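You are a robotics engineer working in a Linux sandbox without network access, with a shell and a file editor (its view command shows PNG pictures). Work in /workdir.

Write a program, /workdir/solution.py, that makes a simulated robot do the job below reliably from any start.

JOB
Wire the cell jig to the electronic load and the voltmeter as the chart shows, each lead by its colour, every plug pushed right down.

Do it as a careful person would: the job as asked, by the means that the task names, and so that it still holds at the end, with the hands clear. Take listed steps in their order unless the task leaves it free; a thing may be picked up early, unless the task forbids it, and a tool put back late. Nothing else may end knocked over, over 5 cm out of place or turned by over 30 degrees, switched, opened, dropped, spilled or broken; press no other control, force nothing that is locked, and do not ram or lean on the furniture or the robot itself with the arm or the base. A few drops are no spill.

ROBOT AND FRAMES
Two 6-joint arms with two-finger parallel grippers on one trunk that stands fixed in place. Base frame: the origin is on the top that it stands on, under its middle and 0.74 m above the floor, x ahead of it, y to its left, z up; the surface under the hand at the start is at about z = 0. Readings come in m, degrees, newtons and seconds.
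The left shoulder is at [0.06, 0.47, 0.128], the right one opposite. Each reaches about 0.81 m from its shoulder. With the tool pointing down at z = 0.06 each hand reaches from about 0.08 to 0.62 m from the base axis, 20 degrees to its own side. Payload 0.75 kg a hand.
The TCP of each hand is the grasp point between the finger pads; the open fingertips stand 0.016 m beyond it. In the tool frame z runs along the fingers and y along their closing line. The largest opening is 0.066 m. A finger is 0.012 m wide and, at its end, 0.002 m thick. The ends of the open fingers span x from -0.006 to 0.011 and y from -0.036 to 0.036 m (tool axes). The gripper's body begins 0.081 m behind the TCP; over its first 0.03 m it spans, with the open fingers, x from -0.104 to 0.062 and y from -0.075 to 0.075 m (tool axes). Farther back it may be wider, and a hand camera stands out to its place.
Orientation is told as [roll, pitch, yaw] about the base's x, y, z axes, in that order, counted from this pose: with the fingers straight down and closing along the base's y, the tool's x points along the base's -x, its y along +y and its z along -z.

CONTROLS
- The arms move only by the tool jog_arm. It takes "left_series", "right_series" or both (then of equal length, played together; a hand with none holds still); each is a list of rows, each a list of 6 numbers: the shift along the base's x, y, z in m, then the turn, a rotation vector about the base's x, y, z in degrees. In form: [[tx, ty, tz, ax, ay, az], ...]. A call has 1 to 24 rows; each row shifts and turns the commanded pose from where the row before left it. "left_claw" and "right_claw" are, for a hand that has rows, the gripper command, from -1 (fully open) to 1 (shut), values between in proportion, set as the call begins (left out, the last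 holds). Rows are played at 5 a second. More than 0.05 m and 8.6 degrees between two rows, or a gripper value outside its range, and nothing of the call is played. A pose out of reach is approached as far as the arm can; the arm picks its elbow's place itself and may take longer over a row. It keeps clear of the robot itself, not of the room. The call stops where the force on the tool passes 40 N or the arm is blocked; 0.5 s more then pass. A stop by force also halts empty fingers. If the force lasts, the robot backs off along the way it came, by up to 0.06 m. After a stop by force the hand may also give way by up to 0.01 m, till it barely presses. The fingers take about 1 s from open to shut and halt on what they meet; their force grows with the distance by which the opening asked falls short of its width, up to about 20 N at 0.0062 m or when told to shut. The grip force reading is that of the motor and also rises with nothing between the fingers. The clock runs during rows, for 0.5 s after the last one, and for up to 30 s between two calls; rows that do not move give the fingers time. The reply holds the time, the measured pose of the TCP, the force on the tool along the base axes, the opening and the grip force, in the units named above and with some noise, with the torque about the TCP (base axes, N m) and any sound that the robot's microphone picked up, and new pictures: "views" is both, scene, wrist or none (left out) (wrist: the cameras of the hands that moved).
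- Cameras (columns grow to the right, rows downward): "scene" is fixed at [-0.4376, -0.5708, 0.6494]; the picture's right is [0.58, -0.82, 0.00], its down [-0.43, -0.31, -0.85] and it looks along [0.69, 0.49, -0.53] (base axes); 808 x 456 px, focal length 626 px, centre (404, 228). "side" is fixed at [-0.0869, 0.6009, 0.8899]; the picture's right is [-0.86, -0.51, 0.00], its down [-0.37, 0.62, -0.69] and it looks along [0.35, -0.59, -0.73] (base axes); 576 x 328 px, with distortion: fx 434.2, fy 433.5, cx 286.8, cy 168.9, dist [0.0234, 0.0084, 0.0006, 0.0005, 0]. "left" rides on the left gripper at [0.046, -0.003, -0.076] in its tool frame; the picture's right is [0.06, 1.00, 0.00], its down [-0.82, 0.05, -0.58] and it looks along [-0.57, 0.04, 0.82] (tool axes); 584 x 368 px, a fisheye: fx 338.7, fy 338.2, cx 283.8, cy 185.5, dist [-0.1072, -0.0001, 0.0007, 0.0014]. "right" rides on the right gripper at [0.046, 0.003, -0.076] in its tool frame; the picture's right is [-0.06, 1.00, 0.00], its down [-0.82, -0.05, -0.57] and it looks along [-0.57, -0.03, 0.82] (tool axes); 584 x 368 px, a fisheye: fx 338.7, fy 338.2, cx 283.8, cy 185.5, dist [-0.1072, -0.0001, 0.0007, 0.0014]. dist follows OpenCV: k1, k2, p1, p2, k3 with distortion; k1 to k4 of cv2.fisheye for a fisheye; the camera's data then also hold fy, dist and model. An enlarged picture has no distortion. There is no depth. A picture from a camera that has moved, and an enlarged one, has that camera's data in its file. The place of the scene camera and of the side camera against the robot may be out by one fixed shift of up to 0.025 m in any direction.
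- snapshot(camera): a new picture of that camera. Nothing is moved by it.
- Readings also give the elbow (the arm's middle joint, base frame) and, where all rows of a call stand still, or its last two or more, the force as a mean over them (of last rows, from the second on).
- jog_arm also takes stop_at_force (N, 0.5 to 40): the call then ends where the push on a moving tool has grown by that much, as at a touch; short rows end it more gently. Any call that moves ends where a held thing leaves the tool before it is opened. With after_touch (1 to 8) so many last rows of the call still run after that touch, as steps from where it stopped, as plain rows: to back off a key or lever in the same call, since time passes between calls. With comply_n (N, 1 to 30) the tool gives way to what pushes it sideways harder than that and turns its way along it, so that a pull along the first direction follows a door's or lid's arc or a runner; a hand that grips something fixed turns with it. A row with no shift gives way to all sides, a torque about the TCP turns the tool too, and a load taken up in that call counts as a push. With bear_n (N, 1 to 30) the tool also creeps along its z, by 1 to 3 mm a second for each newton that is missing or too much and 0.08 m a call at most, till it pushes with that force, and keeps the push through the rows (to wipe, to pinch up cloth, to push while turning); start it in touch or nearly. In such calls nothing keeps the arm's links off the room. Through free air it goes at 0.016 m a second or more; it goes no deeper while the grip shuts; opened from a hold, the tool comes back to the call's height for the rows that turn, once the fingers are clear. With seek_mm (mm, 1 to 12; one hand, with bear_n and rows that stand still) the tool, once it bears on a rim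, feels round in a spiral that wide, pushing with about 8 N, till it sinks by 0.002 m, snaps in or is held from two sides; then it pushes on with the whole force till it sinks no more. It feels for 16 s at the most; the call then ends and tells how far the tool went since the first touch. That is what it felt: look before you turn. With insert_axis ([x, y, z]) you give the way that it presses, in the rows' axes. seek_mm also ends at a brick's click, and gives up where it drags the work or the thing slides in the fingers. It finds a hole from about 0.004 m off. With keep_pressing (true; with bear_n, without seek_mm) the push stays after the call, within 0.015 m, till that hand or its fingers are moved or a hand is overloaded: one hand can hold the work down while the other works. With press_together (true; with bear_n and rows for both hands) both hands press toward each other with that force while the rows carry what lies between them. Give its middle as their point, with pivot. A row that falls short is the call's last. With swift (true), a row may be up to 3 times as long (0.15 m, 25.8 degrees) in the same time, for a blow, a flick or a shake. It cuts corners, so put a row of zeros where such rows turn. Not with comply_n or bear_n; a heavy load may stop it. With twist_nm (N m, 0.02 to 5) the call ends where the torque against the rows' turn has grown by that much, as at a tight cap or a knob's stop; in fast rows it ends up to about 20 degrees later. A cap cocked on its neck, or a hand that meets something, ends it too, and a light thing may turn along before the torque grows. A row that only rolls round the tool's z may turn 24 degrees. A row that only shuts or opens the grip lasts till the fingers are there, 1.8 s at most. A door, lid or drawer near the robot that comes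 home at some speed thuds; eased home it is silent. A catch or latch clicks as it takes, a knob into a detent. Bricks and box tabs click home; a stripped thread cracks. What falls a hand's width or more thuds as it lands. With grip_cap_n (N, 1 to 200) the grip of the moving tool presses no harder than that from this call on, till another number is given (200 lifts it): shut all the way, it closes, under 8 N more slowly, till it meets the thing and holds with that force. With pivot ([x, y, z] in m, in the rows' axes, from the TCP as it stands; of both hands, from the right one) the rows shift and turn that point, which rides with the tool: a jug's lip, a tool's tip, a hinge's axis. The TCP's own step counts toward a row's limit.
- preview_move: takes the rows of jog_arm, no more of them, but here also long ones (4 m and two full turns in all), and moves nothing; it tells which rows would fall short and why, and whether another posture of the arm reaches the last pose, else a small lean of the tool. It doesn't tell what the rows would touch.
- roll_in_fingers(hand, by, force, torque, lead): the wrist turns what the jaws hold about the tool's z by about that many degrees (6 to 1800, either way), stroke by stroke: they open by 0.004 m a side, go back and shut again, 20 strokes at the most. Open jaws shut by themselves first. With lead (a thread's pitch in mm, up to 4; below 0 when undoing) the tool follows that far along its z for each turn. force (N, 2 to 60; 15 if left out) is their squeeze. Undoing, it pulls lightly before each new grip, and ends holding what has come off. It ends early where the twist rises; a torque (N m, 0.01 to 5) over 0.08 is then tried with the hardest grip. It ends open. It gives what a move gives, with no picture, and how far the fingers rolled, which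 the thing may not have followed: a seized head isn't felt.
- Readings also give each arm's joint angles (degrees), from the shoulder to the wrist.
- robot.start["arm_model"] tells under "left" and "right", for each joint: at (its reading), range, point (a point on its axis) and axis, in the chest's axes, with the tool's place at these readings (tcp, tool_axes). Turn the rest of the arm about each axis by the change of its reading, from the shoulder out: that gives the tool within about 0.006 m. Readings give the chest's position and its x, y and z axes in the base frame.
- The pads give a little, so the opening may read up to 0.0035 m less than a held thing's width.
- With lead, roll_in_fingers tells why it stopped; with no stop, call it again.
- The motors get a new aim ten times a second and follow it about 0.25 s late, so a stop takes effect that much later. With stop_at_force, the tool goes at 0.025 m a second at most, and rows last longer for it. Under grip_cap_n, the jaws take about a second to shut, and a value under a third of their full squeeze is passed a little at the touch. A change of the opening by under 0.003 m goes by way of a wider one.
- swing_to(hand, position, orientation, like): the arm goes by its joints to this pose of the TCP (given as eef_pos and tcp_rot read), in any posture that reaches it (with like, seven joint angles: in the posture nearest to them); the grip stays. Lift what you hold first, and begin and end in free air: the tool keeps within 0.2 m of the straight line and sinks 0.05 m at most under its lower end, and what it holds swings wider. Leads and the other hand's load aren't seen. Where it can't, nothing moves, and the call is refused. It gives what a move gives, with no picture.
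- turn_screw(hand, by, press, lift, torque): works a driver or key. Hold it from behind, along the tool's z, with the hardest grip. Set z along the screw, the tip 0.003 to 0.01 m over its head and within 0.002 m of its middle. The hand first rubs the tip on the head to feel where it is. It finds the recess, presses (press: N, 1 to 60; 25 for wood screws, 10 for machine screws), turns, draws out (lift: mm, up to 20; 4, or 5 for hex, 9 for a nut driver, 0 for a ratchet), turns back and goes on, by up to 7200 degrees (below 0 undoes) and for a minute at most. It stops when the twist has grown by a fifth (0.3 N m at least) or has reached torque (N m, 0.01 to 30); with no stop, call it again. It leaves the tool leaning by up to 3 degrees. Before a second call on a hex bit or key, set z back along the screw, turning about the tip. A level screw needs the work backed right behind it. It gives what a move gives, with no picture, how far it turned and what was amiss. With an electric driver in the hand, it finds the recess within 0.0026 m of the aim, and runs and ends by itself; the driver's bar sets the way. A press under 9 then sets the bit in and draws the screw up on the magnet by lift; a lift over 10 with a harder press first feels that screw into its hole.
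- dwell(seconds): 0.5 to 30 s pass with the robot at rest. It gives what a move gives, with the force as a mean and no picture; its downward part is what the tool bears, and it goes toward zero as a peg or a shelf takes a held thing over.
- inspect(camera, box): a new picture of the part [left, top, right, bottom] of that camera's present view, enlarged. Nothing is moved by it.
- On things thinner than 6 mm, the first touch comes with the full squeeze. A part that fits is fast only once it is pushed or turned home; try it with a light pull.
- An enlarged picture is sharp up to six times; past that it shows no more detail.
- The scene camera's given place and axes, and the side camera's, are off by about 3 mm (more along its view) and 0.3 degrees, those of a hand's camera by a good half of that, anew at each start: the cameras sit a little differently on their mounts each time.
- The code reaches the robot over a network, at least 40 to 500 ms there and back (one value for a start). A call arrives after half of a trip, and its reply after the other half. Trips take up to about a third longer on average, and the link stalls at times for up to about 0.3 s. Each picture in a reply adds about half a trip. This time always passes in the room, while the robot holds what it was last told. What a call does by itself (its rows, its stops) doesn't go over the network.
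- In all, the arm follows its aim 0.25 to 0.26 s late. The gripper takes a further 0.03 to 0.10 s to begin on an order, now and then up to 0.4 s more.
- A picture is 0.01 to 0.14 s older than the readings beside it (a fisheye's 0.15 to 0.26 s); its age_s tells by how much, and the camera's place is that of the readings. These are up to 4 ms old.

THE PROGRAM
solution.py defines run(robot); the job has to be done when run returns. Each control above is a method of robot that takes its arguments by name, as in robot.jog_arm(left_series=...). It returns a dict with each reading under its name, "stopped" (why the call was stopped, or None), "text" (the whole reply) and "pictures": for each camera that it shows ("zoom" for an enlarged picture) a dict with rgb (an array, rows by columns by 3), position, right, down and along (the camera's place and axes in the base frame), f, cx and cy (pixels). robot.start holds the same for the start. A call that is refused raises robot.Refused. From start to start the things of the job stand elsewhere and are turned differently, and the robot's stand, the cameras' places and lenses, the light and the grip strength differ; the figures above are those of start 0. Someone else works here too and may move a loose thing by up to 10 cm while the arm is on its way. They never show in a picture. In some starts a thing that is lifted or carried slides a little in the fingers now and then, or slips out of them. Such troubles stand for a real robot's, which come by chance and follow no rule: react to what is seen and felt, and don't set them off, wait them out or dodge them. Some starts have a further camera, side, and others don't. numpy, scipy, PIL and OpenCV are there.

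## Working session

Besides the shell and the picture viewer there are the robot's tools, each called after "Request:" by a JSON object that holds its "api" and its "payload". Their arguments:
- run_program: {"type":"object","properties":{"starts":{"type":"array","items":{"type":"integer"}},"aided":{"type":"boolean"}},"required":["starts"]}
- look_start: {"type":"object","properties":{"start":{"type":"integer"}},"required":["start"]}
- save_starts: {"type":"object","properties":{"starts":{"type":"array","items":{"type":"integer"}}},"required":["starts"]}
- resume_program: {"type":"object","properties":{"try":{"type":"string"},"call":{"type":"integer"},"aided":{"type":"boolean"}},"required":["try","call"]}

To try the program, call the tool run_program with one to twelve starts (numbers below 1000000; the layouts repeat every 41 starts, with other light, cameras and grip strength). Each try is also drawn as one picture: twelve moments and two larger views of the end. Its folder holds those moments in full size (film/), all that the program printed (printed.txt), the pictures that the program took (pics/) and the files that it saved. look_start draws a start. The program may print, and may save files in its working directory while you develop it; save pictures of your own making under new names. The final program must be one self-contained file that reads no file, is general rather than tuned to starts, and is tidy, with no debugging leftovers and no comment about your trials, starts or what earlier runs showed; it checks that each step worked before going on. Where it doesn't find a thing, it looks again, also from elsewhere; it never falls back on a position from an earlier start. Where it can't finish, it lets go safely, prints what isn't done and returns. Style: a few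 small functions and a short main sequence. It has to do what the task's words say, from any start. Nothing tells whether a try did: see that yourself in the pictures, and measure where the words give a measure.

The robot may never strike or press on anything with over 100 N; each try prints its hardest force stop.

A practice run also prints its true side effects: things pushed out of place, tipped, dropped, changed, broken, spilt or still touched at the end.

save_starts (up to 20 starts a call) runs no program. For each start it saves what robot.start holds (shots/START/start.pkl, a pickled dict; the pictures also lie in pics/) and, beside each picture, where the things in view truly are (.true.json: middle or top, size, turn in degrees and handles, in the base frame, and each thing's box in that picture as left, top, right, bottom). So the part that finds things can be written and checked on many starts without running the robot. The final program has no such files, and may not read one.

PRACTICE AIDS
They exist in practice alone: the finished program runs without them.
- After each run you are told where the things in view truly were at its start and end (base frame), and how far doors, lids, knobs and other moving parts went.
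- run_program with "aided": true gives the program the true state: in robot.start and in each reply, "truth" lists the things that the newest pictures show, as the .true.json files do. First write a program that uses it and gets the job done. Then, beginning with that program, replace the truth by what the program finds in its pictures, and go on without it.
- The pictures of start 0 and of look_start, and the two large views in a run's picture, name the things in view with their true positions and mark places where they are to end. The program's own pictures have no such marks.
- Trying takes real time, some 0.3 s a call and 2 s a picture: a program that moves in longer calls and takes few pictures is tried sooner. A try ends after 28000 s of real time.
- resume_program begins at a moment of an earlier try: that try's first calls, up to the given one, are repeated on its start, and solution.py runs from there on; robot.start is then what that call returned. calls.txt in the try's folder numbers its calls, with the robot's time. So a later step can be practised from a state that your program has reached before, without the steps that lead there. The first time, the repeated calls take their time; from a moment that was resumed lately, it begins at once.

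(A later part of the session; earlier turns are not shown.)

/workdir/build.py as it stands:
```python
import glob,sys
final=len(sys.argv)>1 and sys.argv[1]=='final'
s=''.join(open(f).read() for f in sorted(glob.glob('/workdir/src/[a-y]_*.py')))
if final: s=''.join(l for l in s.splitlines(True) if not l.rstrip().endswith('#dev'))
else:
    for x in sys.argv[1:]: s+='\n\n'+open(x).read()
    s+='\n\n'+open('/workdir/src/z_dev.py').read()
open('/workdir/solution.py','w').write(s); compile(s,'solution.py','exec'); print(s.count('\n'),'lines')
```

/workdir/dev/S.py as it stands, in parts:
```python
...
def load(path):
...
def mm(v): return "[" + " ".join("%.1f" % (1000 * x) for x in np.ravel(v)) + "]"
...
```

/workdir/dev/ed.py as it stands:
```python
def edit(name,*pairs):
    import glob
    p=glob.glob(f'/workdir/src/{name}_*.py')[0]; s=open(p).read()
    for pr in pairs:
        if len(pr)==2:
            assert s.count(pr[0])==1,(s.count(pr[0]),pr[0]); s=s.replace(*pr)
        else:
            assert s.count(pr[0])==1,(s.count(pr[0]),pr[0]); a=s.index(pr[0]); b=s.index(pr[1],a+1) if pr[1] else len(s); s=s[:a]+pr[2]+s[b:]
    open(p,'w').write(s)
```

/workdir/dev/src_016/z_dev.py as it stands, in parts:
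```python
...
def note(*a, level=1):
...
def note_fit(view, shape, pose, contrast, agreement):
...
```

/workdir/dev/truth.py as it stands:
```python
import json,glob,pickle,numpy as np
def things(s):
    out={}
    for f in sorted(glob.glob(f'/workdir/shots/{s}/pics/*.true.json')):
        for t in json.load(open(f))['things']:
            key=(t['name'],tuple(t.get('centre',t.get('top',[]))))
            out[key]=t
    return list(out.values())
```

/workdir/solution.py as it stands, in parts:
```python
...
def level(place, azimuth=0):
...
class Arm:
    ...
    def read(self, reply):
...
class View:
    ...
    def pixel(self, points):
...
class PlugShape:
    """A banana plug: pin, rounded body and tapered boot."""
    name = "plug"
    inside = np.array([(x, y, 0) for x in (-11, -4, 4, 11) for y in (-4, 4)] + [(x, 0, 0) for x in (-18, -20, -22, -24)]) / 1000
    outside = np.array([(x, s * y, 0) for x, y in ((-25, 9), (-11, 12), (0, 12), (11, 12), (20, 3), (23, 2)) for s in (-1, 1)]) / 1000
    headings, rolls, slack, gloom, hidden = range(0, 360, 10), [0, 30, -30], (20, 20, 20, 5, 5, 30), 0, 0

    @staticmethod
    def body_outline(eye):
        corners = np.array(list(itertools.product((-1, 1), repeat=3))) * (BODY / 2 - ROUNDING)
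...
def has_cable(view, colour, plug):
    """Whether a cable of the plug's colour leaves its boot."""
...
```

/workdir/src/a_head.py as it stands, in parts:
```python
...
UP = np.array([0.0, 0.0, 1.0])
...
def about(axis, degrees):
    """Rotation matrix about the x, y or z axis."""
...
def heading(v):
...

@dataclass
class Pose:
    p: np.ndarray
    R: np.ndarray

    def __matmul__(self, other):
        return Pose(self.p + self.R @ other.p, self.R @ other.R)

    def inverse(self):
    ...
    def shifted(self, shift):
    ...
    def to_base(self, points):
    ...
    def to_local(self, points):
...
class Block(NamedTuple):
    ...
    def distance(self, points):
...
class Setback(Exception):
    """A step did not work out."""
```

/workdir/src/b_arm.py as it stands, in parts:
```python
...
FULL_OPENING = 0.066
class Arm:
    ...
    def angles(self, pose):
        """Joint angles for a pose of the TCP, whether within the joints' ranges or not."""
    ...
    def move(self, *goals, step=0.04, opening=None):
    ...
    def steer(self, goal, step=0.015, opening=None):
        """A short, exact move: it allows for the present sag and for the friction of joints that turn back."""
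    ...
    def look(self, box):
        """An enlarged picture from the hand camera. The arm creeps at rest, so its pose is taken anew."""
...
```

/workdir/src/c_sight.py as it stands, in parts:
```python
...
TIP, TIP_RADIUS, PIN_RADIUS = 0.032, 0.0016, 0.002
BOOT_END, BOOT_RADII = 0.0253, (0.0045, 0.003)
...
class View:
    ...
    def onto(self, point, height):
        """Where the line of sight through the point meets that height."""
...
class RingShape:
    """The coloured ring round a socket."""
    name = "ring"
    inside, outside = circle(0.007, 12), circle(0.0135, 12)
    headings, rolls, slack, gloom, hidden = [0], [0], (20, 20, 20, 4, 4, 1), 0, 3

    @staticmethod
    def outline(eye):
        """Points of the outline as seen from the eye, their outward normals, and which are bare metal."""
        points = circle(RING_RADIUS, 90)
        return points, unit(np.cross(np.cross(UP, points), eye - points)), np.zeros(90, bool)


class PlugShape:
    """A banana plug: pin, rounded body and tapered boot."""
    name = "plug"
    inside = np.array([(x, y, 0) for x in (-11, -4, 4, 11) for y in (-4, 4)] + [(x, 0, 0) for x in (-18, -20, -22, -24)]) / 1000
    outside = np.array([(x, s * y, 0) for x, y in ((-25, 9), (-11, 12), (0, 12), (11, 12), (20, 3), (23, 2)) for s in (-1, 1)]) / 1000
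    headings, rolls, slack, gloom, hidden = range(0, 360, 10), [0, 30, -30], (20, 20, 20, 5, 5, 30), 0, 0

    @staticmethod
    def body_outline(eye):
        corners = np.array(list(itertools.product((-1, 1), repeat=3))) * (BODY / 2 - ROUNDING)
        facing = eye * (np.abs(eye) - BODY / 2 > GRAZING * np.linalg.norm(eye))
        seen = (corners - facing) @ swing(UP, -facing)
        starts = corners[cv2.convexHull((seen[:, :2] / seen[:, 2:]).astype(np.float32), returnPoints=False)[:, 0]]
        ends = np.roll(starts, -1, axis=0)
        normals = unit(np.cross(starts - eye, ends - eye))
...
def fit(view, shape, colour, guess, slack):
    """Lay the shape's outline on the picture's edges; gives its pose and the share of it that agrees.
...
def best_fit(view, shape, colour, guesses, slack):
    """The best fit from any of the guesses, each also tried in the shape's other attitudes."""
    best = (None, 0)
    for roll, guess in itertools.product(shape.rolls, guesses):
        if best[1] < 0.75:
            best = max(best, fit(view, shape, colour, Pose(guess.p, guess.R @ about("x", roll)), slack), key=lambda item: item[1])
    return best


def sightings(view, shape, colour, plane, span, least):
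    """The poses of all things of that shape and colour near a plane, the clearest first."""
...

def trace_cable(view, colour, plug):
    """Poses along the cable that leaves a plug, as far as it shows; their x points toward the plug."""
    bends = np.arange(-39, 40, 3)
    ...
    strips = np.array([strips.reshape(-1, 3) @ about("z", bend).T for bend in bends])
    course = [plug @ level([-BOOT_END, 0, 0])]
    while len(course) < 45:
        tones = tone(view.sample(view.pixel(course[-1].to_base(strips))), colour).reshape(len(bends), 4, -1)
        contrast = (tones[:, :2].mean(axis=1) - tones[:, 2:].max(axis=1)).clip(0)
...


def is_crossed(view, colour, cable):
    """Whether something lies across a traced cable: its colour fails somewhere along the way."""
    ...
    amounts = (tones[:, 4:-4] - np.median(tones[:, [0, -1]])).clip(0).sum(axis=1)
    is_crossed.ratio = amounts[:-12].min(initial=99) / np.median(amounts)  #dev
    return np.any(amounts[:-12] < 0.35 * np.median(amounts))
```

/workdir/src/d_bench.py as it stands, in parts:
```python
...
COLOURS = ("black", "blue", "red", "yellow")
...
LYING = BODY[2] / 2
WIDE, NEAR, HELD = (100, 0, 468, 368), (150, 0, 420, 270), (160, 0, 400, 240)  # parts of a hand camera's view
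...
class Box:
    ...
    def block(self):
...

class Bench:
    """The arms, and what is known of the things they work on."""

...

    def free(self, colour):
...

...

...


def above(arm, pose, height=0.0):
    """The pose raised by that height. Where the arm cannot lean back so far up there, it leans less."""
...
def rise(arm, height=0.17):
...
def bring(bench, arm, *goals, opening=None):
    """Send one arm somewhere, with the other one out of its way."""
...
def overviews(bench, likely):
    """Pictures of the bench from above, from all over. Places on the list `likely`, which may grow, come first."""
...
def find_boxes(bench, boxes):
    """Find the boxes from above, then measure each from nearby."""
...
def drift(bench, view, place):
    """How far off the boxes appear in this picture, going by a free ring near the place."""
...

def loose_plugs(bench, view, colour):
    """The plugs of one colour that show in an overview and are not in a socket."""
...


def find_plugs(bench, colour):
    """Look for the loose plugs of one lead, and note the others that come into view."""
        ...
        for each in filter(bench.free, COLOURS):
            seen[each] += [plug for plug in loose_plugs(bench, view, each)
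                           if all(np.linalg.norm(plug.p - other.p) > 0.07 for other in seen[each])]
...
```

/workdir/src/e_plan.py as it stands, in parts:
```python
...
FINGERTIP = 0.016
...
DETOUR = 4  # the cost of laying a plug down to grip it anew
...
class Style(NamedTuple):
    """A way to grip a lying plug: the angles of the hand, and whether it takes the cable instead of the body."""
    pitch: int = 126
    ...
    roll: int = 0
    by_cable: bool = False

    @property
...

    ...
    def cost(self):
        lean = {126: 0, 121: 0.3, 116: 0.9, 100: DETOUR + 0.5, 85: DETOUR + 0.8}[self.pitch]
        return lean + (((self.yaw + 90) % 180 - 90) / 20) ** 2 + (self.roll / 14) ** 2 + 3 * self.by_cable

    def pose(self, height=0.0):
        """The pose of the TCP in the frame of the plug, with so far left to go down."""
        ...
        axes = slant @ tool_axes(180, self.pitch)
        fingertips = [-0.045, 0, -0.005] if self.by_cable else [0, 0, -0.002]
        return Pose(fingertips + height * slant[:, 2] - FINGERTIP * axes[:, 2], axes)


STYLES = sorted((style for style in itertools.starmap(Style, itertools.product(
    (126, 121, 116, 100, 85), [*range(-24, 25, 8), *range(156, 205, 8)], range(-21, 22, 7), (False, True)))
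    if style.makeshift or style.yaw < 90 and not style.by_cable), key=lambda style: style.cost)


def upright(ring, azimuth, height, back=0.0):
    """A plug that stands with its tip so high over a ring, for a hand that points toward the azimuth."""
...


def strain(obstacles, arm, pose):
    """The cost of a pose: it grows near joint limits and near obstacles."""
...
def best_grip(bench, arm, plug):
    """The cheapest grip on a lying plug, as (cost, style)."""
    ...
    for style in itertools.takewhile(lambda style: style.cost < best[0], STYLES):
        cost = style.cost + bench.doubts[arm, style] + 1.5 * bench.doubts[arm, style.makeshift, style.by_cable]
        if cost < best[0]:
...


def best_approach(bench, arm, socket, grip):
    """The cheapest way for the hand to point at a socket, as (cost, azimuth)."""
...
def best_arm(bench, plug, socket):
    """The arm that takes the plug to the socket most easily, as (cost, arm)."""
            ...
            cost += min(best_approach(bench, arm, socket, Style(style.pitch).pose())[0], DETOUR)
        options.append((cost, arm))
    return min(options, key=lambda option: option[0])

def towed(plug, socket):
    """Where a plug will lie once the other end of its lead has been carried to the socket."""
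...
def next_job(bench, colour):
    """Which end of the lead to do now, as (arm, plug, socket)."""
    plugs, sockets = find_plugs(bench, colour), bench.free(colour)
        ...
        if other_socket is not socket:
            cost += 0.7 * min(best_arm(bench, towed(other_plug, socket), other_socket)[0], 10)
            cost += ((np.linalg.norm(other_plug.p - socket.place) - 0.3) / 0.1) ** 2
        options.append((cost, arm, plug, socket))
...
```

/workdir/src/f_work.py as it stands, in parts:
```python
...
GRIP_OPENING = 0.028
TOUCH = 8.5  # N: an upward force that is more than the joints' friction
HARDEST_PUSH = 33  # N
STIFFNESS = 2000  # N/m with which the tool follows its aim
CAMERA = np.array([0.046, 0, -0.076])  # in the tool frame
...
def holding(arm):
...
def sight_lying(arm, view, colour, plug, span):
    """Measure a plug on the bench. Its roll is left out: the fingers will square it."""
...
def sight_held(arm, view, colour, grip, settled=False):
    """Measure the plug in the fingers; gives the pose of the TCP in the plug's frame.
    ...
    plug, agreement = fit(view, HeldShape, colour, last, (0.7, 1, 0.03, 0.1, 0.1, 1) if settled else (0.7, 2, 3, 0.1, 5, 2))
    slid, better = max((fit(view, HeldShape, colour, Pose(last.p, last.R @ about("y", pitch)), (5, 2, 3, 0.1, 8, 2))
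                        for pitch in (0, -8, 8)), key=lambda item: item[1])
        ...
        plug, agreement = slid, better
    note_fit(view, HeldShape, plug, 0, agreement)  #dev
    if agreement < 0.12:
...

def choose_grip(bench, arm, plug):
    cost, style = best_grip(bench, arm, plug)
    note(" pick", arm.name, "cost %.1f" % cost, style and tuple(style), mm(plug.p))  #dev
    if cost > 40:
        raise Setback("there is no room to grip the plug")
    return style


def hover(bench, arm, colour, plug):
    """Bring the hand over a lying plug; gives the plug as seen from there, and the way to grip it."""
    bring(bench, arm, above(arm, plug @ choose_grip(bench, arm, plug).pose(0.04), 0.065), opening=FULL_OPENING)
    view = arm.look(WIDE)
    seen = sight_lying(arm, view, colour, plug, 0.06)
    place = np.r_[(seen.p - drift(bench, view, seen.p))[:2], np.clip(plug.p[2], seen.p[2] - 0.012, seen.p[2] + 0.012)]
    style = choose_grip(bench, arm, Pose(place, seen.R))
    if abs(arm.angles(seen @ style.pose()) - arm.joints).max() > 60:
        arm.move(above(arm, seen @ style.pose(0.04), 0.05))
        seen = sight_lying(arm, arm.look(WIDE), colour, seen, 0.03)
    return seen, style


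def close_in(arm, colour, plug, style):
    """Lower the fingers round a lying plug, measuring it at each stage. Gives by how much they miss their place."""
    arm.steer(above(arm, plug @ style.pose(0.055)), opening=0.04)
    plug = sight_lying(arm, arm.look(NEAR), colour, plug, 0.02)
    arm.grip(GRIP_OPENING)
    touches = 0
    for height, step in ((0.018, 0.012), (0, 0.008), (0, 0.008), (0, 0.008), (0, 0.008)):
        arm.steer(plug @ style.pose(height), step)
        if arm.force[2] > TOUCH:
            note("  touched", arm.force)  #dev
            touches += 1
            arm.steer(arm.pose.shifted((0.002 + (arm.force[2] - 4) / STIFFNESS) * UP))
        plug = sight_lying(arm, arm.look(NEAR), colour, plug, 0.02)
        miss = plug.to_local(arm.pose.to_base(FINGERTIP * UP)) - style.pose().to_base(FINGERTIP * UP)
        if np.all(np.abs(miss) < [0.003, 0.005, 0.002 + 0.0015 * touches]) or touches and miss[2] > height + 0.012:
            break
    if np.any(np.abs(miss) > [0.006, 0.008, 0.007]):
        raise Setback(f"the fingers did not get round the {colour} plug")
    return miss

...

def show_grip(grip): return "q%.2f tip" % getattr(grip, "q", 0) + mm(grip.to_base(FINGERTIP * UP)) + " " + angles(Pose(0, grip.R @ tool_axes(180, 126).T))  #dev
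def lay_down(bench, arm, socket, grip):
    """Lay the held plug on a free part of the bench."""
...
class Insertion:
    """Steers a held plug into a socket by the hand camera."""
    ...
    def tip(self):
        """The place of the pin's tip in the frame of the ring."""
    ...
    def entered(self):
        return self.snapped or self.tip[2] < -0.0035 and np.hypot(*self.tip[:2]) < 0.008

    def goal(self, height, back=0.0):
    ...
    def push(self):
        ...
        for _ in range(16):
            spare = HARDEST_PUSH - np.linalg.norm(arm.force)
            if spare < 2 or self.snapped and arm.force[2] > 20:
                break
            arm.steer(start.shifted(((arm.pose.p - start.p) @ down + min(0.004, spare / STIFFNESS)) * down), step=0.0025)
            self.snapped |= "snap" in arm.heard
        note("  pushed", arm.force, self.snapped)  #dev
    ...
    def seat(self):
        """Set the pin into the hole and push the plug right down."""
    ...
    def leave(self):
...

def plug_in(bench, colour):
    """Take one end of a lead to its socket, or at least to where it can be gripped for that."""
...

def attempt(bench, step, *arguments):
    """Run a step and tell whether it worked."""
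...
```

```bash
cd /workdir/dev && cat t17.py S.py && time python t17.py 2>&1 | tail -70
```

```text
from S import *
import sys,re,pickle,os
from mont import mont
from multiprocessing import Pool
cv2.setNumThreads(0)
runs=['020_start41','016_start43','016_start11','016_start26','016_start27','016_start31','020_start38','020_start39','020_start55','020_start9','020_start15','016_start23','015_start0','015_start3','015_start4','015_start7','014_start1','014_start6','014_start8']
def do(run):
    P=pics(run); out=[]; seen=[]
    for n,f in sorted(P.items()):
        v=load(f)
        if v.eye.p[2]<0.15: break
        if v.eye.p[2]<0.35 or any(abs(v.eye.p[1]-y)<0.08 for y in seen): continue
        seen.append(v.eye.p[1]); L=[]
        for c in COLOURS:
            for p in sightings(v,PlugShape,c,level([0.22,v.eye.p[1],LYING]),0.3,0.45):
                L.append((c,v.onto(p.p,LYING),heading(p.R[:,0])))
        out.append((run,f,L))
    return out
if __name__=='__main__':
    if not os.path.exists('over.pkl'):
        with Pool(2) as p: pickle.dump(sum(p.map(do,runs),[]),open('over.pkl','wb'))
    ims=[]; names=[]; res={}
    for run,f,L in pickle.load(open('over.pkl','rb')):
        v=load(f); im=v.rgb[...,::-1].astype(np.uint8).copy(); odd=False
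        for c,p,h in L:
            cab=trace_cable(v,c,level(p,h)); r=9
            if cab: is_crossed(v,c,cab); r=is_crossed.ratio
            for q in cab: cv2.circle(im,tuple(v.pixel(q.p).round().astype(int).tolist()),1,(0,255,0),-1)
            cv2.putText(im,'%d %.1f'%(len(cab),min(r,9)),tuple((v.pixel(p)-[20,12]).round().astype(int).tolist()),0,0.5,(255,0,255),1)
            if r<0.7 or len(cab)<8: res.setdefault(run,[]).append('%s:%d/%.2f'%(c[:3],len(cab),min(r,9))); odd=odd or r<0.7 or len(cab)>0
        if odd: ims.append(im[:330]); names.append(run[9:])
    for k,x in res.items(): print(k,*x)
    mont(ims[:20],4,'v/a.png',names,0.68); print(len(ims))
import glob,json,cv2,numpy as np
np.set_printoptions(precision=4, suppress=True, linewidth=200)
for _f in sorted(glob.glob('/workdir/src/[a-y]_*.py')): exec(compile(open(_f).read(),_f,'exec'))
def load(path):
    d=json.load(open(path.replace('.png','.json'))); d['rgb']=cv2.imread(path)[...,::-1]; return View(d)
BGR=dict(red=(0,0,255),yellow=(0,255,255),blue=(255,80,0),black=(255,255,255))
def draw(im,v,shape,pose,col=(0,255,0),k=1):
    X,N,m=shape.outline(pose.to_local(v.eye.p))
    for q in v.pixel(pose.to_base(X)):
        if abs(q).max()<5000: cv2.circle(im,tuple(np.round(((q+.5)*k-.5)*16).astype(int).tolist()),10,col,-1,cv2.LINE_AA,4)
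def note(*a,**k): pass
note_fit=note_move=note_look=true_plug=note
def mm(v): return "[" + " ".join("%.1f" % (1000 * x) for x in np.ravel(v)) + "]"
def angles(pose): return "ypr[%.0f %.1f %.1f]" % tuple(Rotation.from_matrix(pose.R).as_euler("ZYX", degrees=True))
def pics(run):
    calls=[int(l.split()[0]) for l in open(f'/workdir/runs/{run}/calls.txt') if 'inspect' in l]
    files=sorted(glob.glob(f'/workdir/runs/{run}/pics/*_zoom.png'),key=lambda f:int(f.split('/')[-1].split('_')[0]))
    return dict(zip(calls[::-1],files[::-1]))
def fits(run): return [json.loads(l) for l in open(f'/workdir/runs/{run}/fits.jsonl')]
def crop(v,shape,pose,colour,label='',w=200,h=380,span=0.075):
    c=v.pixel(pose.p+pose.R[:,0]*0.003); k=h/(v.f/v.eye.to_local(pose.p)[2]*span)
    M=np.array([[k,0,w/2-c[0]*k],[0,k,h/2-c[1]*k]])
    im=cv2.warpAffine((255*(v.rgb[...,::-1]/255)**0.6).astype(np.uint8),M,(w,h),flags=cv2.INTER_CUBIC)
    X,N,m=shape.outline(pose.to_local(v.eye.p))
    o,s=edge_offsets(v,pose.to_base(X),N@pose.R.T,m,colour,0.0005,shape.gloom); o=abs(o).min(1); f=o<1
    for q,oo,ff in zip(v.pixel(pose.to_base(X)),o,f):
        q=M@np.r_[q,1]
        if abs(q).max()<3000: cv2.circle(im,tuple(np.round(q*16).astype(int).tolist()),14,(0,0,255) if not ff else (0,255,0) if abs(oo)<0.00015 else (0,255,255),-1,cv2.LINE_AA,4)
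    cv2.putText(im,label,(2,14),0,0.42,(255,0,255),1)
    return im
020_start41 bla:5/0.96 bla:0/9.00 blu:44/0.00 blu:44/0.00 red:44/0.08 bla:0/9.00 bla:0/9.00 blu:44/0.00 bla:0/9.00 bla:0/9.00 bla:3/7.53 blu:4/1.00 red:25/0.58 red:0/9.00 blu:44/0.00
016_start43 bla:3/9.00 bla:0/9.00 bla:0/9.00 bla:0/9.00 blu:0/9.00 blu:0/9.00 bla:0/9.00 bla:0/9.00 bla:0/9.00 bla:0/9.00 bla:2/9.00 blu:2/9.00 red:0/9.00 red:0/9.00 bla:0/9.00
016_start11 bla:0/9.00 blu:0/9.00 yel:26/0.00 bla:0/9.00 bla:0/9.00 bla:0/9.00 bla:0/9.00 bla:1/7.32 yel:44/0.00 yel:44/0.01 yel:30/0.00
016_start26 red:21/0.18 bla:0/9.00
016_start27 bla:6/0.87 bla:0/9.00 bla:0/9.00 bla:0/9.00 blu:2/9.00 red:0/9.00
016_start31 blu:6/0.97 bla:0/9.00 bla:0/9.00
020_start38 bla:1/9.00 red:36/0.05 bla:0/9.00 bla:0/9.00 red:44/0.05 bla:0/9.00 bla:0/9.00 bla:0/9.00 red:44/0.06 red:44/0.05 red:44/0.04 bla:2/7.46 blu:0/9.00 red:17/0.64 red:0/9.00 bla:0/9.00
020_start39 bla:0/9.00 bla:0/9.00 red:21/0.03
020_start55 bla:3/9.00 bla:0/9.00
020_start9 bla:3/9.00
020_start15 bla:0/9.00 bla:5/0.91 bla:0/9.00 bla:0/9.00
016_start23 bla:0/9.00 blu:7/0.91 bla:0/9.00 bla:0/9.00 bla:0/9.00 bla:0/9.00 bla:0/9.00 bla:0/9.00 red:26/0.66 yel:1/9.00
015_start0 bla:5/0.95 red:42/0.65 blu:44/0.00 blu:44/0.00 red:43/0.11 bla:0/9.00 blu:4/0.99 red:25/0.54 red:0/9.00 blu:44/0.00
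015_start3 bla:0/9.00 bla:0/9.00
015_start4 bla:5/0.96 bla:0/9.00 yel:37/0.01 bla:0/9.00 bla:0/9.00 blu:4/1.00 yel:24/0.30
015_start7 bla:0/9.00 bla:0/9.00 blu:1/9.00 bla:0/9.00 bla:0/9.00 red:0/9.00 bla:14/0.70 bla:0/9.00 blu:4/0.96
014_start1 bla:4/0.90 blu:4/0.99 bla:0/9.00 blu:5/0.92
014_start6 bla:0/9.00 bla:0/9.00 bla:28/0.06 red:0/9.00
014_start8 bla:0/9.00 bla:0/9.00 blu:44/0.06
38
real	0m3.470s
user	0m3.103s
sys	0m0.157s
```

```bash
cd /workdir/dev && grep -n -A14 "def has_cable" ../solution.py; cat > t18.py <<'EOF'
from S import *
import pickle,re
exec(re.search(r'def has_cable.*?\n\n\n',open('/workdir/solution.py').read(),re.S).group(0))
import truth
for run,f,L in pickle.load(open('over.pkl','rb')):
    v=load(f); st=int(run.split('start')[1])%41
    T=[]
    for g in glob.glob(f'/workdir/shots/{st}/pics/*.true.json'):
        d=json.load(open(g)); T+=d if isinstance(d,list) else d.get('things',[])
    for c,p,h in L:
        cab=trace_cable(v,c,level(p,h)); old=has_cable(v,c,level(p,h))
        d=min([np.linalg.norm(np.subtract(t['centre'],p)[:2]) for t in T if t['name']==c+' banana plug'] or [9])
        if (len(cab)<8 and (cab or old or d<0.04)) or (d>0.05 and cab): print(run,c,len(cab),old,'%.3f'%d,mm(p),v.pixel(p).round())
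EOF
python t18.py
```

```text
455:def has_cable(view, colour, plug):
456-    """Whether a cable of the plug's colour leaves its boot."""
457-    strips = np.array([[(-x, y, 0) for x in np.linspace(0.003, 0.024, 8)] for y in (0, -0.006, 0.006)])
458-    for bend, droop in itertools.product(range(-40, 41, 5), (-15, 0, 15)):
459-        points = strips @ (about("z", bend) @ about("y", droop)).T - [BOOT_END, 0, 0]
460-        middle, left, right = tone(view.sample(view.pixel(plug.to_base(points))), colour)
461-        if np.percentile(middle - np.maximum(left, right), 30) > 0.2:
462-            return True
463-    return False
464-
465-
466-# ---------------------------------------------------------------- the bench
467-
468-# The chart joins the two sockets that are ringed in the same colour.
469-COLOURS = ("black", "blue", "red", "yellow")
020_start41 black 5 True 0.018 [252.9 105.5 7.0] [229. 229.]
020_start41 black 3 False 0.417 [464.8 451.3 7.0] [387. 377.]
020_start41 blue 4 True 0.019 [203.5 59.3 7.0] [ 52. 150.]
016_start43 black 3 True 0.016 [270.3 98.9 7.0] [225. 244.]
016_start43 blue 0 False 0.009 [248.3 -388.2 7.0] [103. 240.]
016_start43 blue 0 False 0.008 [249.4 48.1 7.0] [495. 219.]
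016_start43 black 2 False 0.372 [468.3 427.3 7.0] [370. 376.]
016_start43 blue 2 True 0.022 [228.7 40.7 7.0] [ 40. 173.]
016_start43 red 0 True 0.023 [196.9 32.1 6.9] [ 25. 140.]
016_start11 blue 0 False 0.017 [314.0 56.9 7.0] [188. 279.]
016_start11 black 1 False 0.257 [473.6 -108.4 7.0] [349. 396.]
016_start27 black 6 True 0.019 [254.1 126.2 7.0] [250. 232.]
016_start27 blue 2 True 0.019 [215.6 47.6 7.0] [ 40. 160.]
016_start31 blue 6 True 0.030 [225.9 103.2 7.0] [233. 205.]
020_start38 black 1 False 0.010 [274.4 78.6 7.0] [211. 247.]
020_start38 black 2 False 0.395 [482.9 422.9 7.0] [368. 388.]
020_start38 blue 0 True 0.022 [214.2 20.6 7.0] [ 26. 158.]
020_start55 black 3 True 0.013 [227.3 405.5 7.0] [498. 222.]
020_start9 black 3 False 0.250 [493.8 174.6 7.0] [285. 414.]
020_start15 black 5 True 0.022 [255.0 -105.4 7.0] [352. 232.]
016_start23 black 0 False 0.007 [322.5 32.5 7.0] [174. 285.]
016_start23 blue 7 True 0.004 [290.2 110.8 7.0] [241. 263.]
016_start23 yellow 1 True 0.017 [186.5 30.0 7.0] [ 35. 132.]
015_start0 black 5 True 0.017 [251.2 106.2 7.0] [233. 226.]
015_start0 blue 4 True 0.021 [203.7 61.3 7.0] [ 52. 149.]
015_start4 black 5 True 0.013 [234.7 126.9 7.0] [566. 200.]
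015_start4 blue 4 True 0.023 [172.6 62.5 7.0] [ 54. 113.]
015_start7 blue 1 True 0.028 [235.8 55.8 6.9] [502. 206.]
015_start7 red 0 False 0.028 [176.2 165.2 7.0] [566.  42.]
015_start7 blue 4 True 0.031 [181.1 54.5 7.0] [ 56. 127.]
014_start1 black 4 True 0.014 [326.1 85.1 7.0] [216. 290.]
014_start1 blue 4 True 0.015 [321.2 166.4 7.0] [285. 290.]
014_start1 blue 5 True 0.015 [320.5 -250.4 7.0] [355. 253.]
014_start6 red 0 False 0.017 [234.6 -69.6 6.9] [ 70. 202.]
```

```bash
cd /workdir && cat runs/0{16,20}_start*/log.txt | grep -E " pick " | awk '{print int($6)}' | sort -n | uniq -c | tr '\n' ';'; echo; cat runs/0{16,20}_start*/log.txt | grep -E " pick " | sed 's/.*(\(.*\)).*/\1/' | sort | uniq -c | sort -rn | head -40 | tr '\n' ';' | sed 's/  */ /g'; echo; grep -E "option|pick|SETBACK|plugs" runs/020_start41/log.txt | sed 's/  */ /g' | cut -c1-130 | head -40
```

```text
    224 0;     34 1;     24 2;     10 3;      8 4;      7 5;      5 6;      5 7;      2 9;      3 10;      2 13;      2 15;      2 16;      2 18;      1 19;      1 21;
 100 126, 0, 0; 46 126, 0, 0, False; 20 126, -8, 0; 16 126, 8, 7; 10 126, 16, 7; 10 126, -16, -14; 7 126, 8, 7, False; 7 126, 8, 0; 6 126, 0, -7; 6 126, -24, -14; 5 126, -8, 0, False; 5 126, -8, -7; 5 126, -16, -7, False; 4 126, 16, 7, False; 4 126, -8, -7, False; 4 126, -24, -14, False; 4 126, -16, -7; 4 121, -8, 0; 3 126, -8, -14; 3 126, -24, -7; 3 121, 8, 0; 3 121, 0, 0; 2 85, 16, -7; 2 126, 8, 0, False; 2 126, 16, 0; 2 126, 0, 7; 2 126, -8, -14, False; 2 126, -24, -7, False; 2 126, -16, -14, False; 2 121, 8, 0, False; 2 121, -8, -7; 2 121, -16, 0; 2 116, 24, 7, False; 2 116, -8, 0; 2 100, 0, 0; 2 100, 0, -7; 1 85, 16, 14, False; 1 126, 8, 14, False; 1 126, 8, 14; 1 126, 24, 0, False;
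 29 41.6 plugs black [251.5 105.4 7.0] 90 [258.6 -362.9 7.0] -88
 29 41.6 option the black socket of the load left 2.9 8.1
 29 41.6 option the black socket of the jig right 2.4 4.4
 29 41.6 pick right cost 2.2 (126, 16, 7, False) [258.6 -362.9 7.0]
 31 48.1 pick right cost 0.5 (126, 8, 7, False) [247.0 -363.3 7.0]
 87 122.4 SETBACK could not line the plug up with the black socket of the jig
 97 138.2 plugs black [251.8 106.0 7.0] 89 [371.1 -271.7 7.0] -135
 97 138.2 option the black socket of the load left 2.9 6.9
 97 138.2 option the black socket of the jig right 5.5 7.6
 97 138.2 pick left cost 2.7 (126, -24, -7, False) [251.8 106.0 7.0]
 100 146.2 pick left cost 1.4 (126, -16, -7, False) [247.2 104.7 7.0]
 146 203.6 plugs black [375.9 -274.3 7.0] -131
 146 203.6 option the black socket of the jig right 6.1 6.1
 146 203.6 pick right cost 5.4 (116, 24, 7, False) [375.9 -274.3 7.0]
 150 212.6 SETBACK lost sight of the black plug
 152 215.5 plugs black [373.7 -275.3 7.0] -136
 152 215.5 option the black socket of the jig right 6.9 6.9
 152 215.5 pick right cost 6.2 (116, 24, 7, False) [373.7 -275.3 7.0]
 154 220.4 pick right cost 2.2 (116, 8, 0, False) [355.8 -267.7 7.0]
 161 231.4 SETBACK lost sight of the black plug
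 169 244.8 plugs black [390.7 -256.4 6.9] -142
 169 244.8 option the black socket of the jig right 7.9 7.9
 169 244.8 pick right cost 7.9 (85, 16, 14, False) [390.7 -256.4 6.9]
 171 250.8 pick right cost 3.1 (121, 16, 0, False) [365.6 -264.1 6.2]
 215 309.4 plugs blue [193.0 -397.6 7.0] -105 [203.9 54.2 7.0] 66
 215 309.4 option the blue socket of the jig left 0.3 0.7
 215 309.4 option the blue socket of the voltmeter right 0.5 1.7
 215 309.4 pick left cost 0.0 (126, 0, 0, False) [203.9 54.2 7.0]
 217 314.9 pick left cost 0.0 (126, 0, 0, False) [195.8 43.7 7.0]
 262 378.6 plugs blue [193.2 -435.3 7.0] -74
 262 378.6 option the blue socket of the voltmeter right 5.3 5.3
 262 378.6 pick right cost 4.8 (126, -24, -7, False) [193.2 -435.3 7.0]
 264 383.4 pick right cost 13.3 (100, -24, -14, True) [176.2 -426.3 7.0]
 279 397.9 SETBACK the fingers did not get round the blue plug
 281 401.1 plugs blue [192.7 -435.4 7.0] -74
 281 401.1 option the blue socket of the voltmeter right 5.9 5.9
 281 401.1 pick right cost 5.4 (126, -24, -14, False) [192.7 -435.4 7.0]
 283 406.0 pick right cost inf None [175.5 -427.2 7.0]
 285 409.8 SETBACK there is no room to grip the plug
 287 413.2 plugs blue [193.4 -435.1 7.0] -78
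```

```bash
cd /workdir && cat > /tmp/e1.py <<'EOF'
import sys; sys.path.insert(0,'/workdir/dev')
from ed import edit
edit('c',
('''    headings, rolls, slack, gloom, hidden = [0], [0], (20, 20, 20, 4, 4, 1), 0, 3
''','''    headings, attitudes = [0], [np.eye(3)]
    slack, gloom, hidden = (20, 20, 20, 4, 4, 1), 0, 3
'''),
('''    headings, rolls, slack, gloom, hidden = range(0, 360, 10), [0, 30, -30], (20, 20, 20, 5, 5, 30), 0, 0
''','''    headings, attitudes = range(0, 360, 10), [np.eye(3), about("x", 30), about("x", -30), about("y", 22), about("y", 45)]
    slack, gloom, hidden = (20, 20, 20, 5, 5, 30), 0, 0
'''),
('''    for roll, guess in itertools.product(shape.rolls, guesses):
        if best[1] < 0.75:
            best = max(best, fit(view, shape, colour, Pose(guess.p, guess.R @ about("x", roll)), slack), key=lambda item: item[1])
''','''    for (rank, attitude), guess in itertools.product(enumerate(shape.attitudes), guesses):
        if best[1] < 0.75 - 0.04 * rank:
            best = max(best, fit(view, shape, colour, Pose(guess.p, guess.R @ attitude), slack), key=lambda item: item[1])
'''),
('''def trace_cable(view, colour, plug):
    """Poses along the cable that leaves a plug, as far as it shows; their x points toward the plug."""''',
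'''def trace_cable(view, colour, start):
    """Poses along a cable, as far as it shows. It is followed from the start against its x axis."""'''),
('''    course = [plug @ level([-BOOT_END, 0, 0])]
''','''    course = [start]
'''),
('''    is_crossed.ratio = amounts[:-12].min(initial=99) / np.median(amounts)  #dev
''',''),
('''    return np.any(amounts[:-12] < 0.35 * np.median(amounts))
''','''    return np.any(amounts[:-12] < 0.35 * np.median(amounts))

'''))
edit('d',
('''class Bench:
''','''@dataclass
class LooseEnd(Pose):
    """A lying plug, with poses along its cable."""
    cable: list


class Bench:
'''),
('''def loose_plugs(bench, view, colour):''','''def find_plugs''','''def loose_ends(bench, view, colour):
    """The plugs of one colour that show in an overview, with a cable to them, and are not in a socket."""
    for plug in sightings(view, PlugShape, colour, level([0.22, view.eye.p[1], LYING]), 0.3, least=0.45):
        seated = any(np.linalg.norm(view.onto(plug.p, socket.place[2] + 0.015) - socket.place) < 0.035
                     for socket in bench.sockets if socket.plugged)
        support = max(box.height * (box.block.distance(view.onto(plug.p, box.height)) < 0.001) for box in bench.boxes)
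        plug = level(view.onto(plug.p, support + LYING), heading(plug.R[:, 0]))
        cable = trace_cable(view, colour, plug @ level([-BOOT_END, 0, 0]))
        if not seated and len(cable) > 3:
            yield LooseEnd(plug.p, plug.R, cable)


'''),
('loose_plugs(bench, view, each)','loose_ends(bench, view, each)'))
edit('e',
('''    """A way to grip a lying plug: the angles of the hand, and whether it takes the cable instead of the body."""''','''    """A way to grip a lying plug, told by the angles of the hand."""'''),
('''    by_cable: bool = False
''',''),
(''' + 3 * self.by_cable''',''),
('''        fingertips = [-0.045, 0, -0.005] if self.by_cable else [0, 0, -0.002]
        return Pose(fingertips + height * slant[:, 2] - FINGERTIP * axes[:, 2], axes)''','''        return Pose(height * slant[:, 2] - 0.002 * UP - FINGERTIP * axes[:, 2], axes)'''),
('''STYLES = sorted(''','''def upright''','''STYLES = sorted((style for style in itertools.starmap(Style, itertools.product(
    (126, 121, 116, 100, 85), [*range(-24, 25, 8), *range(156, 205, 8)], range(-21, 22, 7)))
    if style.makeshift or style.yaw < 90), key=lambda style: style.cost)


'''),
('''bench.doubts[arm, style.makeshift, style.by_cable]''','''bench.doubts[arm, style.makeshift]'''),
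('''def best_approach(''','''def best_hold(bench, arm, plug, cable):
    """Where and how to take a cable so as to move its plug, as (place, style)."""
    def cost(option):
        place, style = option
        return (sum(strain(obstacles, arm, place @ style.pose(height)) for height in (0, 0.07))
                + ((np.linalg.norm(place.p - plug.p) - 0.08) / 0.04) ** 2)
    obstacles = bench.obstacles()
    return min(itertools.product(cable, [Style(pitch, yaw) for pitch in (85, 100) for yaw in (0, 180)]), key=cost)


def best_approach('''),
('''        options.append((cost, arm))
    return min(options, key=lambda option: option[0])''','''        options.append((min(cost, 20 + np.linalg.norm(plug.p - arm.shoulder)), arm))
    return min(options, key=lambda option: option[0])'''),
('''            cost += 0.7 * min(best_arm(bench, towed(other_plug, socket), other_socket)[0], 10)
''','''            later = towed(other_plug, socket)
            cost += (1.3 if later is other_plug else 0.7) * min(best_arm(bench, later, other_socket)[0], 10)
'''),
('''    """Which end of the lead to do now, as (arm, plug, socket)."""''','''    """Which end of the lead to do now, as (arm, plug, socket). An awkward end should not wait to be nudged."""'''))
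edit('f',
('''    slid, better = max((fit(view''','''    note_fit(view, HeldShape''','''    bar = agreement + (0.12 if settled else 0.03)
    for pitch in (0, -8, 8) if settled or agreement > 0.5 else range(-40, 41, 8):
        slid, share = fit(view, HeldShape, colour, Pose(last.p, last.R @ about("y", pitch)), (5, 2, 3, 0.1, 8, 2))
        if share - abs(pitch) / 1000 > bar:
            plug, agreement, bar = slid, share, share - abs(pitch) / 1000
'''),
('''def choose_grip(''','''def show_grip''','''def choose_grip(bench, arm, plug):
    """The way to grip a lying plug, or None where there is too little room."""
    cost, style = best_grip(bench, arm, plug)
    note(" pick", arm.name, "cost %.1f" % cost, style and tuple(style), mm(plug.p))  #dev
    return style if cost < 9 + 2 * bench.doubts[arm, None] else None


def hover(bench, arm, colour, plug):
    """Bring the hand over a lying plug; gives the plug as seen from there, and the way to grip it, if any."""
    if not (style := choose_grip(bench, arm, plug)):
        return plug, None
    bring(bench, arm, above(arm, plug @ style.pose(0.04), 0.065), opening=FULL_OPENING)
    view = arm.look(WIDE)
    seen = sight_lying(arm, view, colour, plug, 0.06)
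    place = np.r_[(seen.p - drift(bench, view, seen.p))[:2], np.clip(plug.p[2], seen.p[2] - 0.012, seen.p[2] + 0.012)]
    style = choose_grip(bench, arm, Pose(place, seen.R))
    if style and abs(arm.angles(seen @ style.pose()) - arm.joints).max() > 60:
        arm.move(above(arm, seen @ style.pose(0.04), 0.05))
        seen = sight_lying(arm, arm.look(WIDE), colour, seen, 0.03)
    return seen, style


def lower(arm, goal):
    """Steer down to the goal. Tells whether the fingers have touched something, and takes the push off if so."""
    arm.steer(goal, step=0.009)
    touched = arm.force[2] > TOUCH
    if touched:
        note("  touched", arm.force)  #dev
        arm.move(arm.aim.shifted((arm.force[2] - 3) / STIFFNESS * UP))
    return touched


def close_in(arm, colour, plug, style):
    """Lower the fingers round a lying plug, measuring it at each stage. Gives by how much they miss their place."""
    arm.steer(above(arm, plug @ style.pose(0.055)), opening=0.04)
    plug = sight_lying(arm, arm.look(NEAR), colour, plug, 0.02)
    arm.grip(GRIP_OPENING)
    for stage, height in enumerate((0.018, 0, 0, 0, 0)):
        touched = lower(arm, plug @ style.pose(height))
        plug = sight_lying(arm, arm.look(NEAR), colour, plug, 0.02)
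        miss = plug.to_local(arm.pose.to_base(FINGERTIP * UP)) - style.pose().to_base(FINGERTIP * UP)
        if np.all(np.abs(miss) < ([0.006, 0.008, 0.006] if touched or stage == 4 else [0.003, 0.005, 0.002])):
            return miss
        if touched:
            arm.steer(arm.pose.shifted(0.003 * UP))
            if miss[2] > height + 0.012:
                break
    raise Setback(f"the fingers did not get round the {colour} plug")


def take_plug(arm, colour, plug, style):
    """Grip a lying plug and lift it; gives the pose of the TCP in the plug's frame."""
    miss = close_in(arm, colour, plug, style)
    arm.grip(0)
    note("  closed w %.1f miss" % (arm.width * 1000), mm(miss))  #dev
    if not holding(arm):
        raise Setback(f"no clean grip on the {colour} plug")
    clear = arm.aim.shifted(plug.R @ (style.pose(0.04).p - style.pose().p))
    arm.move(clear, above(arm, clear, 0.05), step=0.02)
    return Style(style.pitch, 180 * (style.yaw > 90)).pose().shifted(miss * [1, 0, 1])


def take_cable(bench, arm, colour, end):
    """Lift the end of a lead by its cable; gives the pose of the TCP in the plug's frame."""
    place, style = best_hold(bench, arm, end, end.cable)
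    bring(bench, arm, above(arm, place @ style.pose(0.07)), opening=FULL_OPENING)
    view = arm.look(WIDE)
    cable = max((trace_cable(view, colour, place @ level([0.025, y, 0])) for y in np.linspace(-0.04, 0.04, 41)), key=len)
    note("  retry: cable", mm(place.p), tuple(style), len(cable))  #dev
    if len(cable) < 4:
        raise Setback(f"lost sight of the {colour} cable")
    place, style = best_hold(bench, arm, end, cable[1:], [style])
    arm.grip(0.04)
    any(lower(arm, place @ style.pose(height)) for height in np.arange(0.015, -0.03, -0.005))
    arm.grip(0)
    note("  closed w %.1f at" % (arm.width * 1000), mm(place.p))  #dev
    if arm.width < 0.001:
        raise Setback(f"no grip on the {colour} cable")
    arm.move(above(arm, arm.aim, 0.08), step=0.02)
    return style.pose().shifted([-np.linalg.norm(place.p - end.p), 0, 0])


def pick_up(bench, arm, colour, end):
    """Lift the end of a lead. The way chosen stays in doubt until a plug is home, and its kind until it has held."""
    plug, style = hover(bench, arm, colour, end)
    kind = style and style.makeshift
    bench.doubts.update([(arm, style), (arm, kind)])
    grip = take_plug(arm, colour, plug, style) if style else take_cable(bench, arm, colour, end)
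    bench.doubts[arm, kind] -= 1
    bench.loose[colour] = [other for other in bench.loose[colour] if other is not end]
    return grip


'''),
('''        return self.snapped or self.tip[2] < -0.0035 and np.hypot(*self.tip[:2]) < 0.008''',
 '''        return self.snapped or holding(self.arm) and self.tip[2] < -0.0035 and np.hypot(*self.tip[:2]) < 0.008'''),
('''            spare = HARDEST_PUSH - np.linalg.norm(arm.force)
            if spare < 2 or self.snapped and arm.force[2] > 20:
                break
            arm.steer(start.shifted(((arm.pose.p - start.p) @ down + min(0.004, spare / STIFFNESS)) * down), step=0.0025)
''','''            spare, way = HARDEST_PUSH - np.linalg.norm(arm.force), arm.pose.p - start.p
            if spare < 2 or self.snapped and arm.force[2] > 20 or np.linalg.norm(np.cross(way, down)) > 0.005:
                break
            arm.steer(start.shifted((way @ down + min(0.004, spare / STIFFNESS)) * down), step=0.0025)
'''),
('''def plug_in(''','''def attempt''','''def plan_insertion(bench, arm, socket, grip):
    """An insertion with the plug as it is held, or None where a new grip would serve much better."""
    grip = sight_held(arm, arm.look(HELD), socket.colour, grip)
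    note("  held", show_grip(grip))  #dev
    cost, azimuth = best_approach(bench, arm, socket, grip)
    easiest = min(best_approach(bench, each, socket, Style().pose())[0] for each in bench.arms)
    note(" insert", socket, "cost %.1f az %d easiest %.1f" % (cost, azimuth, easiest))  #dev
    camera_over_tip = TIP - grip.to_base(CAMERA)[0]
    return Insertion(bench, arm, socket, grip, azimuth) if cost < easiest + DETOUR and camera_over_tip > 0.025 else None


def plug_in(bench, colour):
    """Take one end of a lead to its socket, or at least to where it can be gripped for that."""
    if doubtful := [socket.box for socket in bench.free(colour) if bench.doubts.pop(socket, 0)]:
        find_boxes(bench, doubtful)
    arm, end, socket = next_job(bench, colour)
    grip = insertion = None
    try:
        grip = pick_up(bench, arm, colour, end)
        if holding(arm) and (insertion := plan_insertion(bench, arm, socket, grip)):
            bench.doubts.update([socket, (arm, socket, round(insertion.azimuth / 30))])
            insertion.seat()
            socket.home = True
            bench.doubts.clear()
            note("DONE", socket)  #dev
    finally:
        if insertion and insertion.entered:
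            socket.plugged = True
            insertion.leave()
        else:
            with suppress(Setback):
                if grip and arm.width > 0.001:
                    lay_down(bench, arm, socket, grip)
            arm.grip(GRIP_OPENING)
        rise(arm)


def working_order(bench):
    """Leads that lie under another come last, and a long reach across the jig before a plug stands in its way."""
    order = ["black", "blue"] + (["yellow", "red"] if bench.boxes[1].pose.p[1] < 0 else ["red", "yellow"])
    crossings = Counter()
    with suppress(Setback):
        for view in itertools.islice(overviews(bench, []), 2):
            crossings.update(colour for colour in COLOURS for end in loose_ends(bench, view, colour)
                             if is_crossed(view, colour, end.cable))
    note("crossings", dict(crossings))  #dev
    return sorted(order, key=lambda colour: crossings[colour])


'''))
edit('e',('''def best_hold(bench, arm, plug, cable):''','''def best_hold(bench, arm, plug, cable, styles=(Style(85), Style(100), Style(85, 180), Style(100, 180))):'''),
('''[Style(pitch, yaw) for pitch in (85, 100) for yaw in (0, 180)]''','styles'))
EOF
python /tmp/e1.py && python build.py && grep -h "closed w" runs/020_start15/log.txt | head -20; cat > dev/t19.py <<'EOF'
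import re,glob,numpy as np
# lateral drift in the pushes
out=[]
for f in sorted(glob.glob('/workdir/runs/020_start*/log2.txt')):
    L=open(f).read().split('\n')
    for i,l in enumerate(L):
        if ' pushed ' in l:
            P=[]; j=i-1
            while ' mv ' in L[j]: P.append([float(x) for x in re.search(r'\[(.*?)\]',L[j]).group(1).split()]); j-=1
            while ' mv ' not in L[j]: j-=1
            p0=np.array([float(x) for x in re.search(r'\[(.*?)\]',L[j]).group(1).split()])
            if P: out.append((round(float(np.linalg.norm((np.array(P)-p0)[:,:2],axis=1).max()),1),len(P)))
print(out)
EOF
python dev/t19.py
```

```text
1226 lines
  41   61.5   closed w 13.2 miss [-0.7 -1.7 0.8]
  86  118.0   closed w 13.2 miss [0.4 -0.9 1.5]
 130  174.7   closed w 13.0 miss [0.1 0.5 0.8]
 172  230.5   closed w 13.0 miss [-0.0 -1.4 -1.2]
 218  289.5   closed w 13.0 miss [-1.5 -0.4 0.7]
 267  354.1   closed w 1.9 miss [-0.0 -0.1 -0.4]
 284  378.5   closed w 13.0 miss [0.6 0.1 -1.8]
 326  432.6   closed w 13.0 miss [-0.7 -0.5 1.6]
 371  491.7   closed w 13.0 miss [-0.7 -0.3 0.7]
[(1.0, 7), (1.3, 4), (1.7, 7), (1.3, 6), (1.9, 11), (1.2, 4), (1.3, 6), (0.5, 6), (1.9, 6), (0.9, 8), (1.5, 6), (0.8, 5), (0.9, 12), (1.3, 5), (1.1, 6), (1.3, 7), (1.0, 6), (2.1, 8), (1.0, 12), (1.0, 6), (1.3, 10), (0.5, 4), (1.2, 10), (1.8, 6), (6.7, 10), (0.9, 7), (0.9, 6), (1.3, 12), (1.9, 5), (1.4, 8), (2.0, 6), (1.7, 6), (1.9, 13), (1.4, 4), (1.8, 6), (1.5, 5), (0.6, 7), (0.8, 6), (0.6, 6), (0.9, 5), (0.9, 9), (1.1, 5), (0.6, 8), (0.7, 4)]
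```

```bash
cd /workdir && sed -i 's/np.linalg.norm(np.cross(way, down)) > 0.005/np.linalg.norm(np.cross(way, down)) > 0.004/' src/f_work.py && python build.py
```

```text
1226 lines
```

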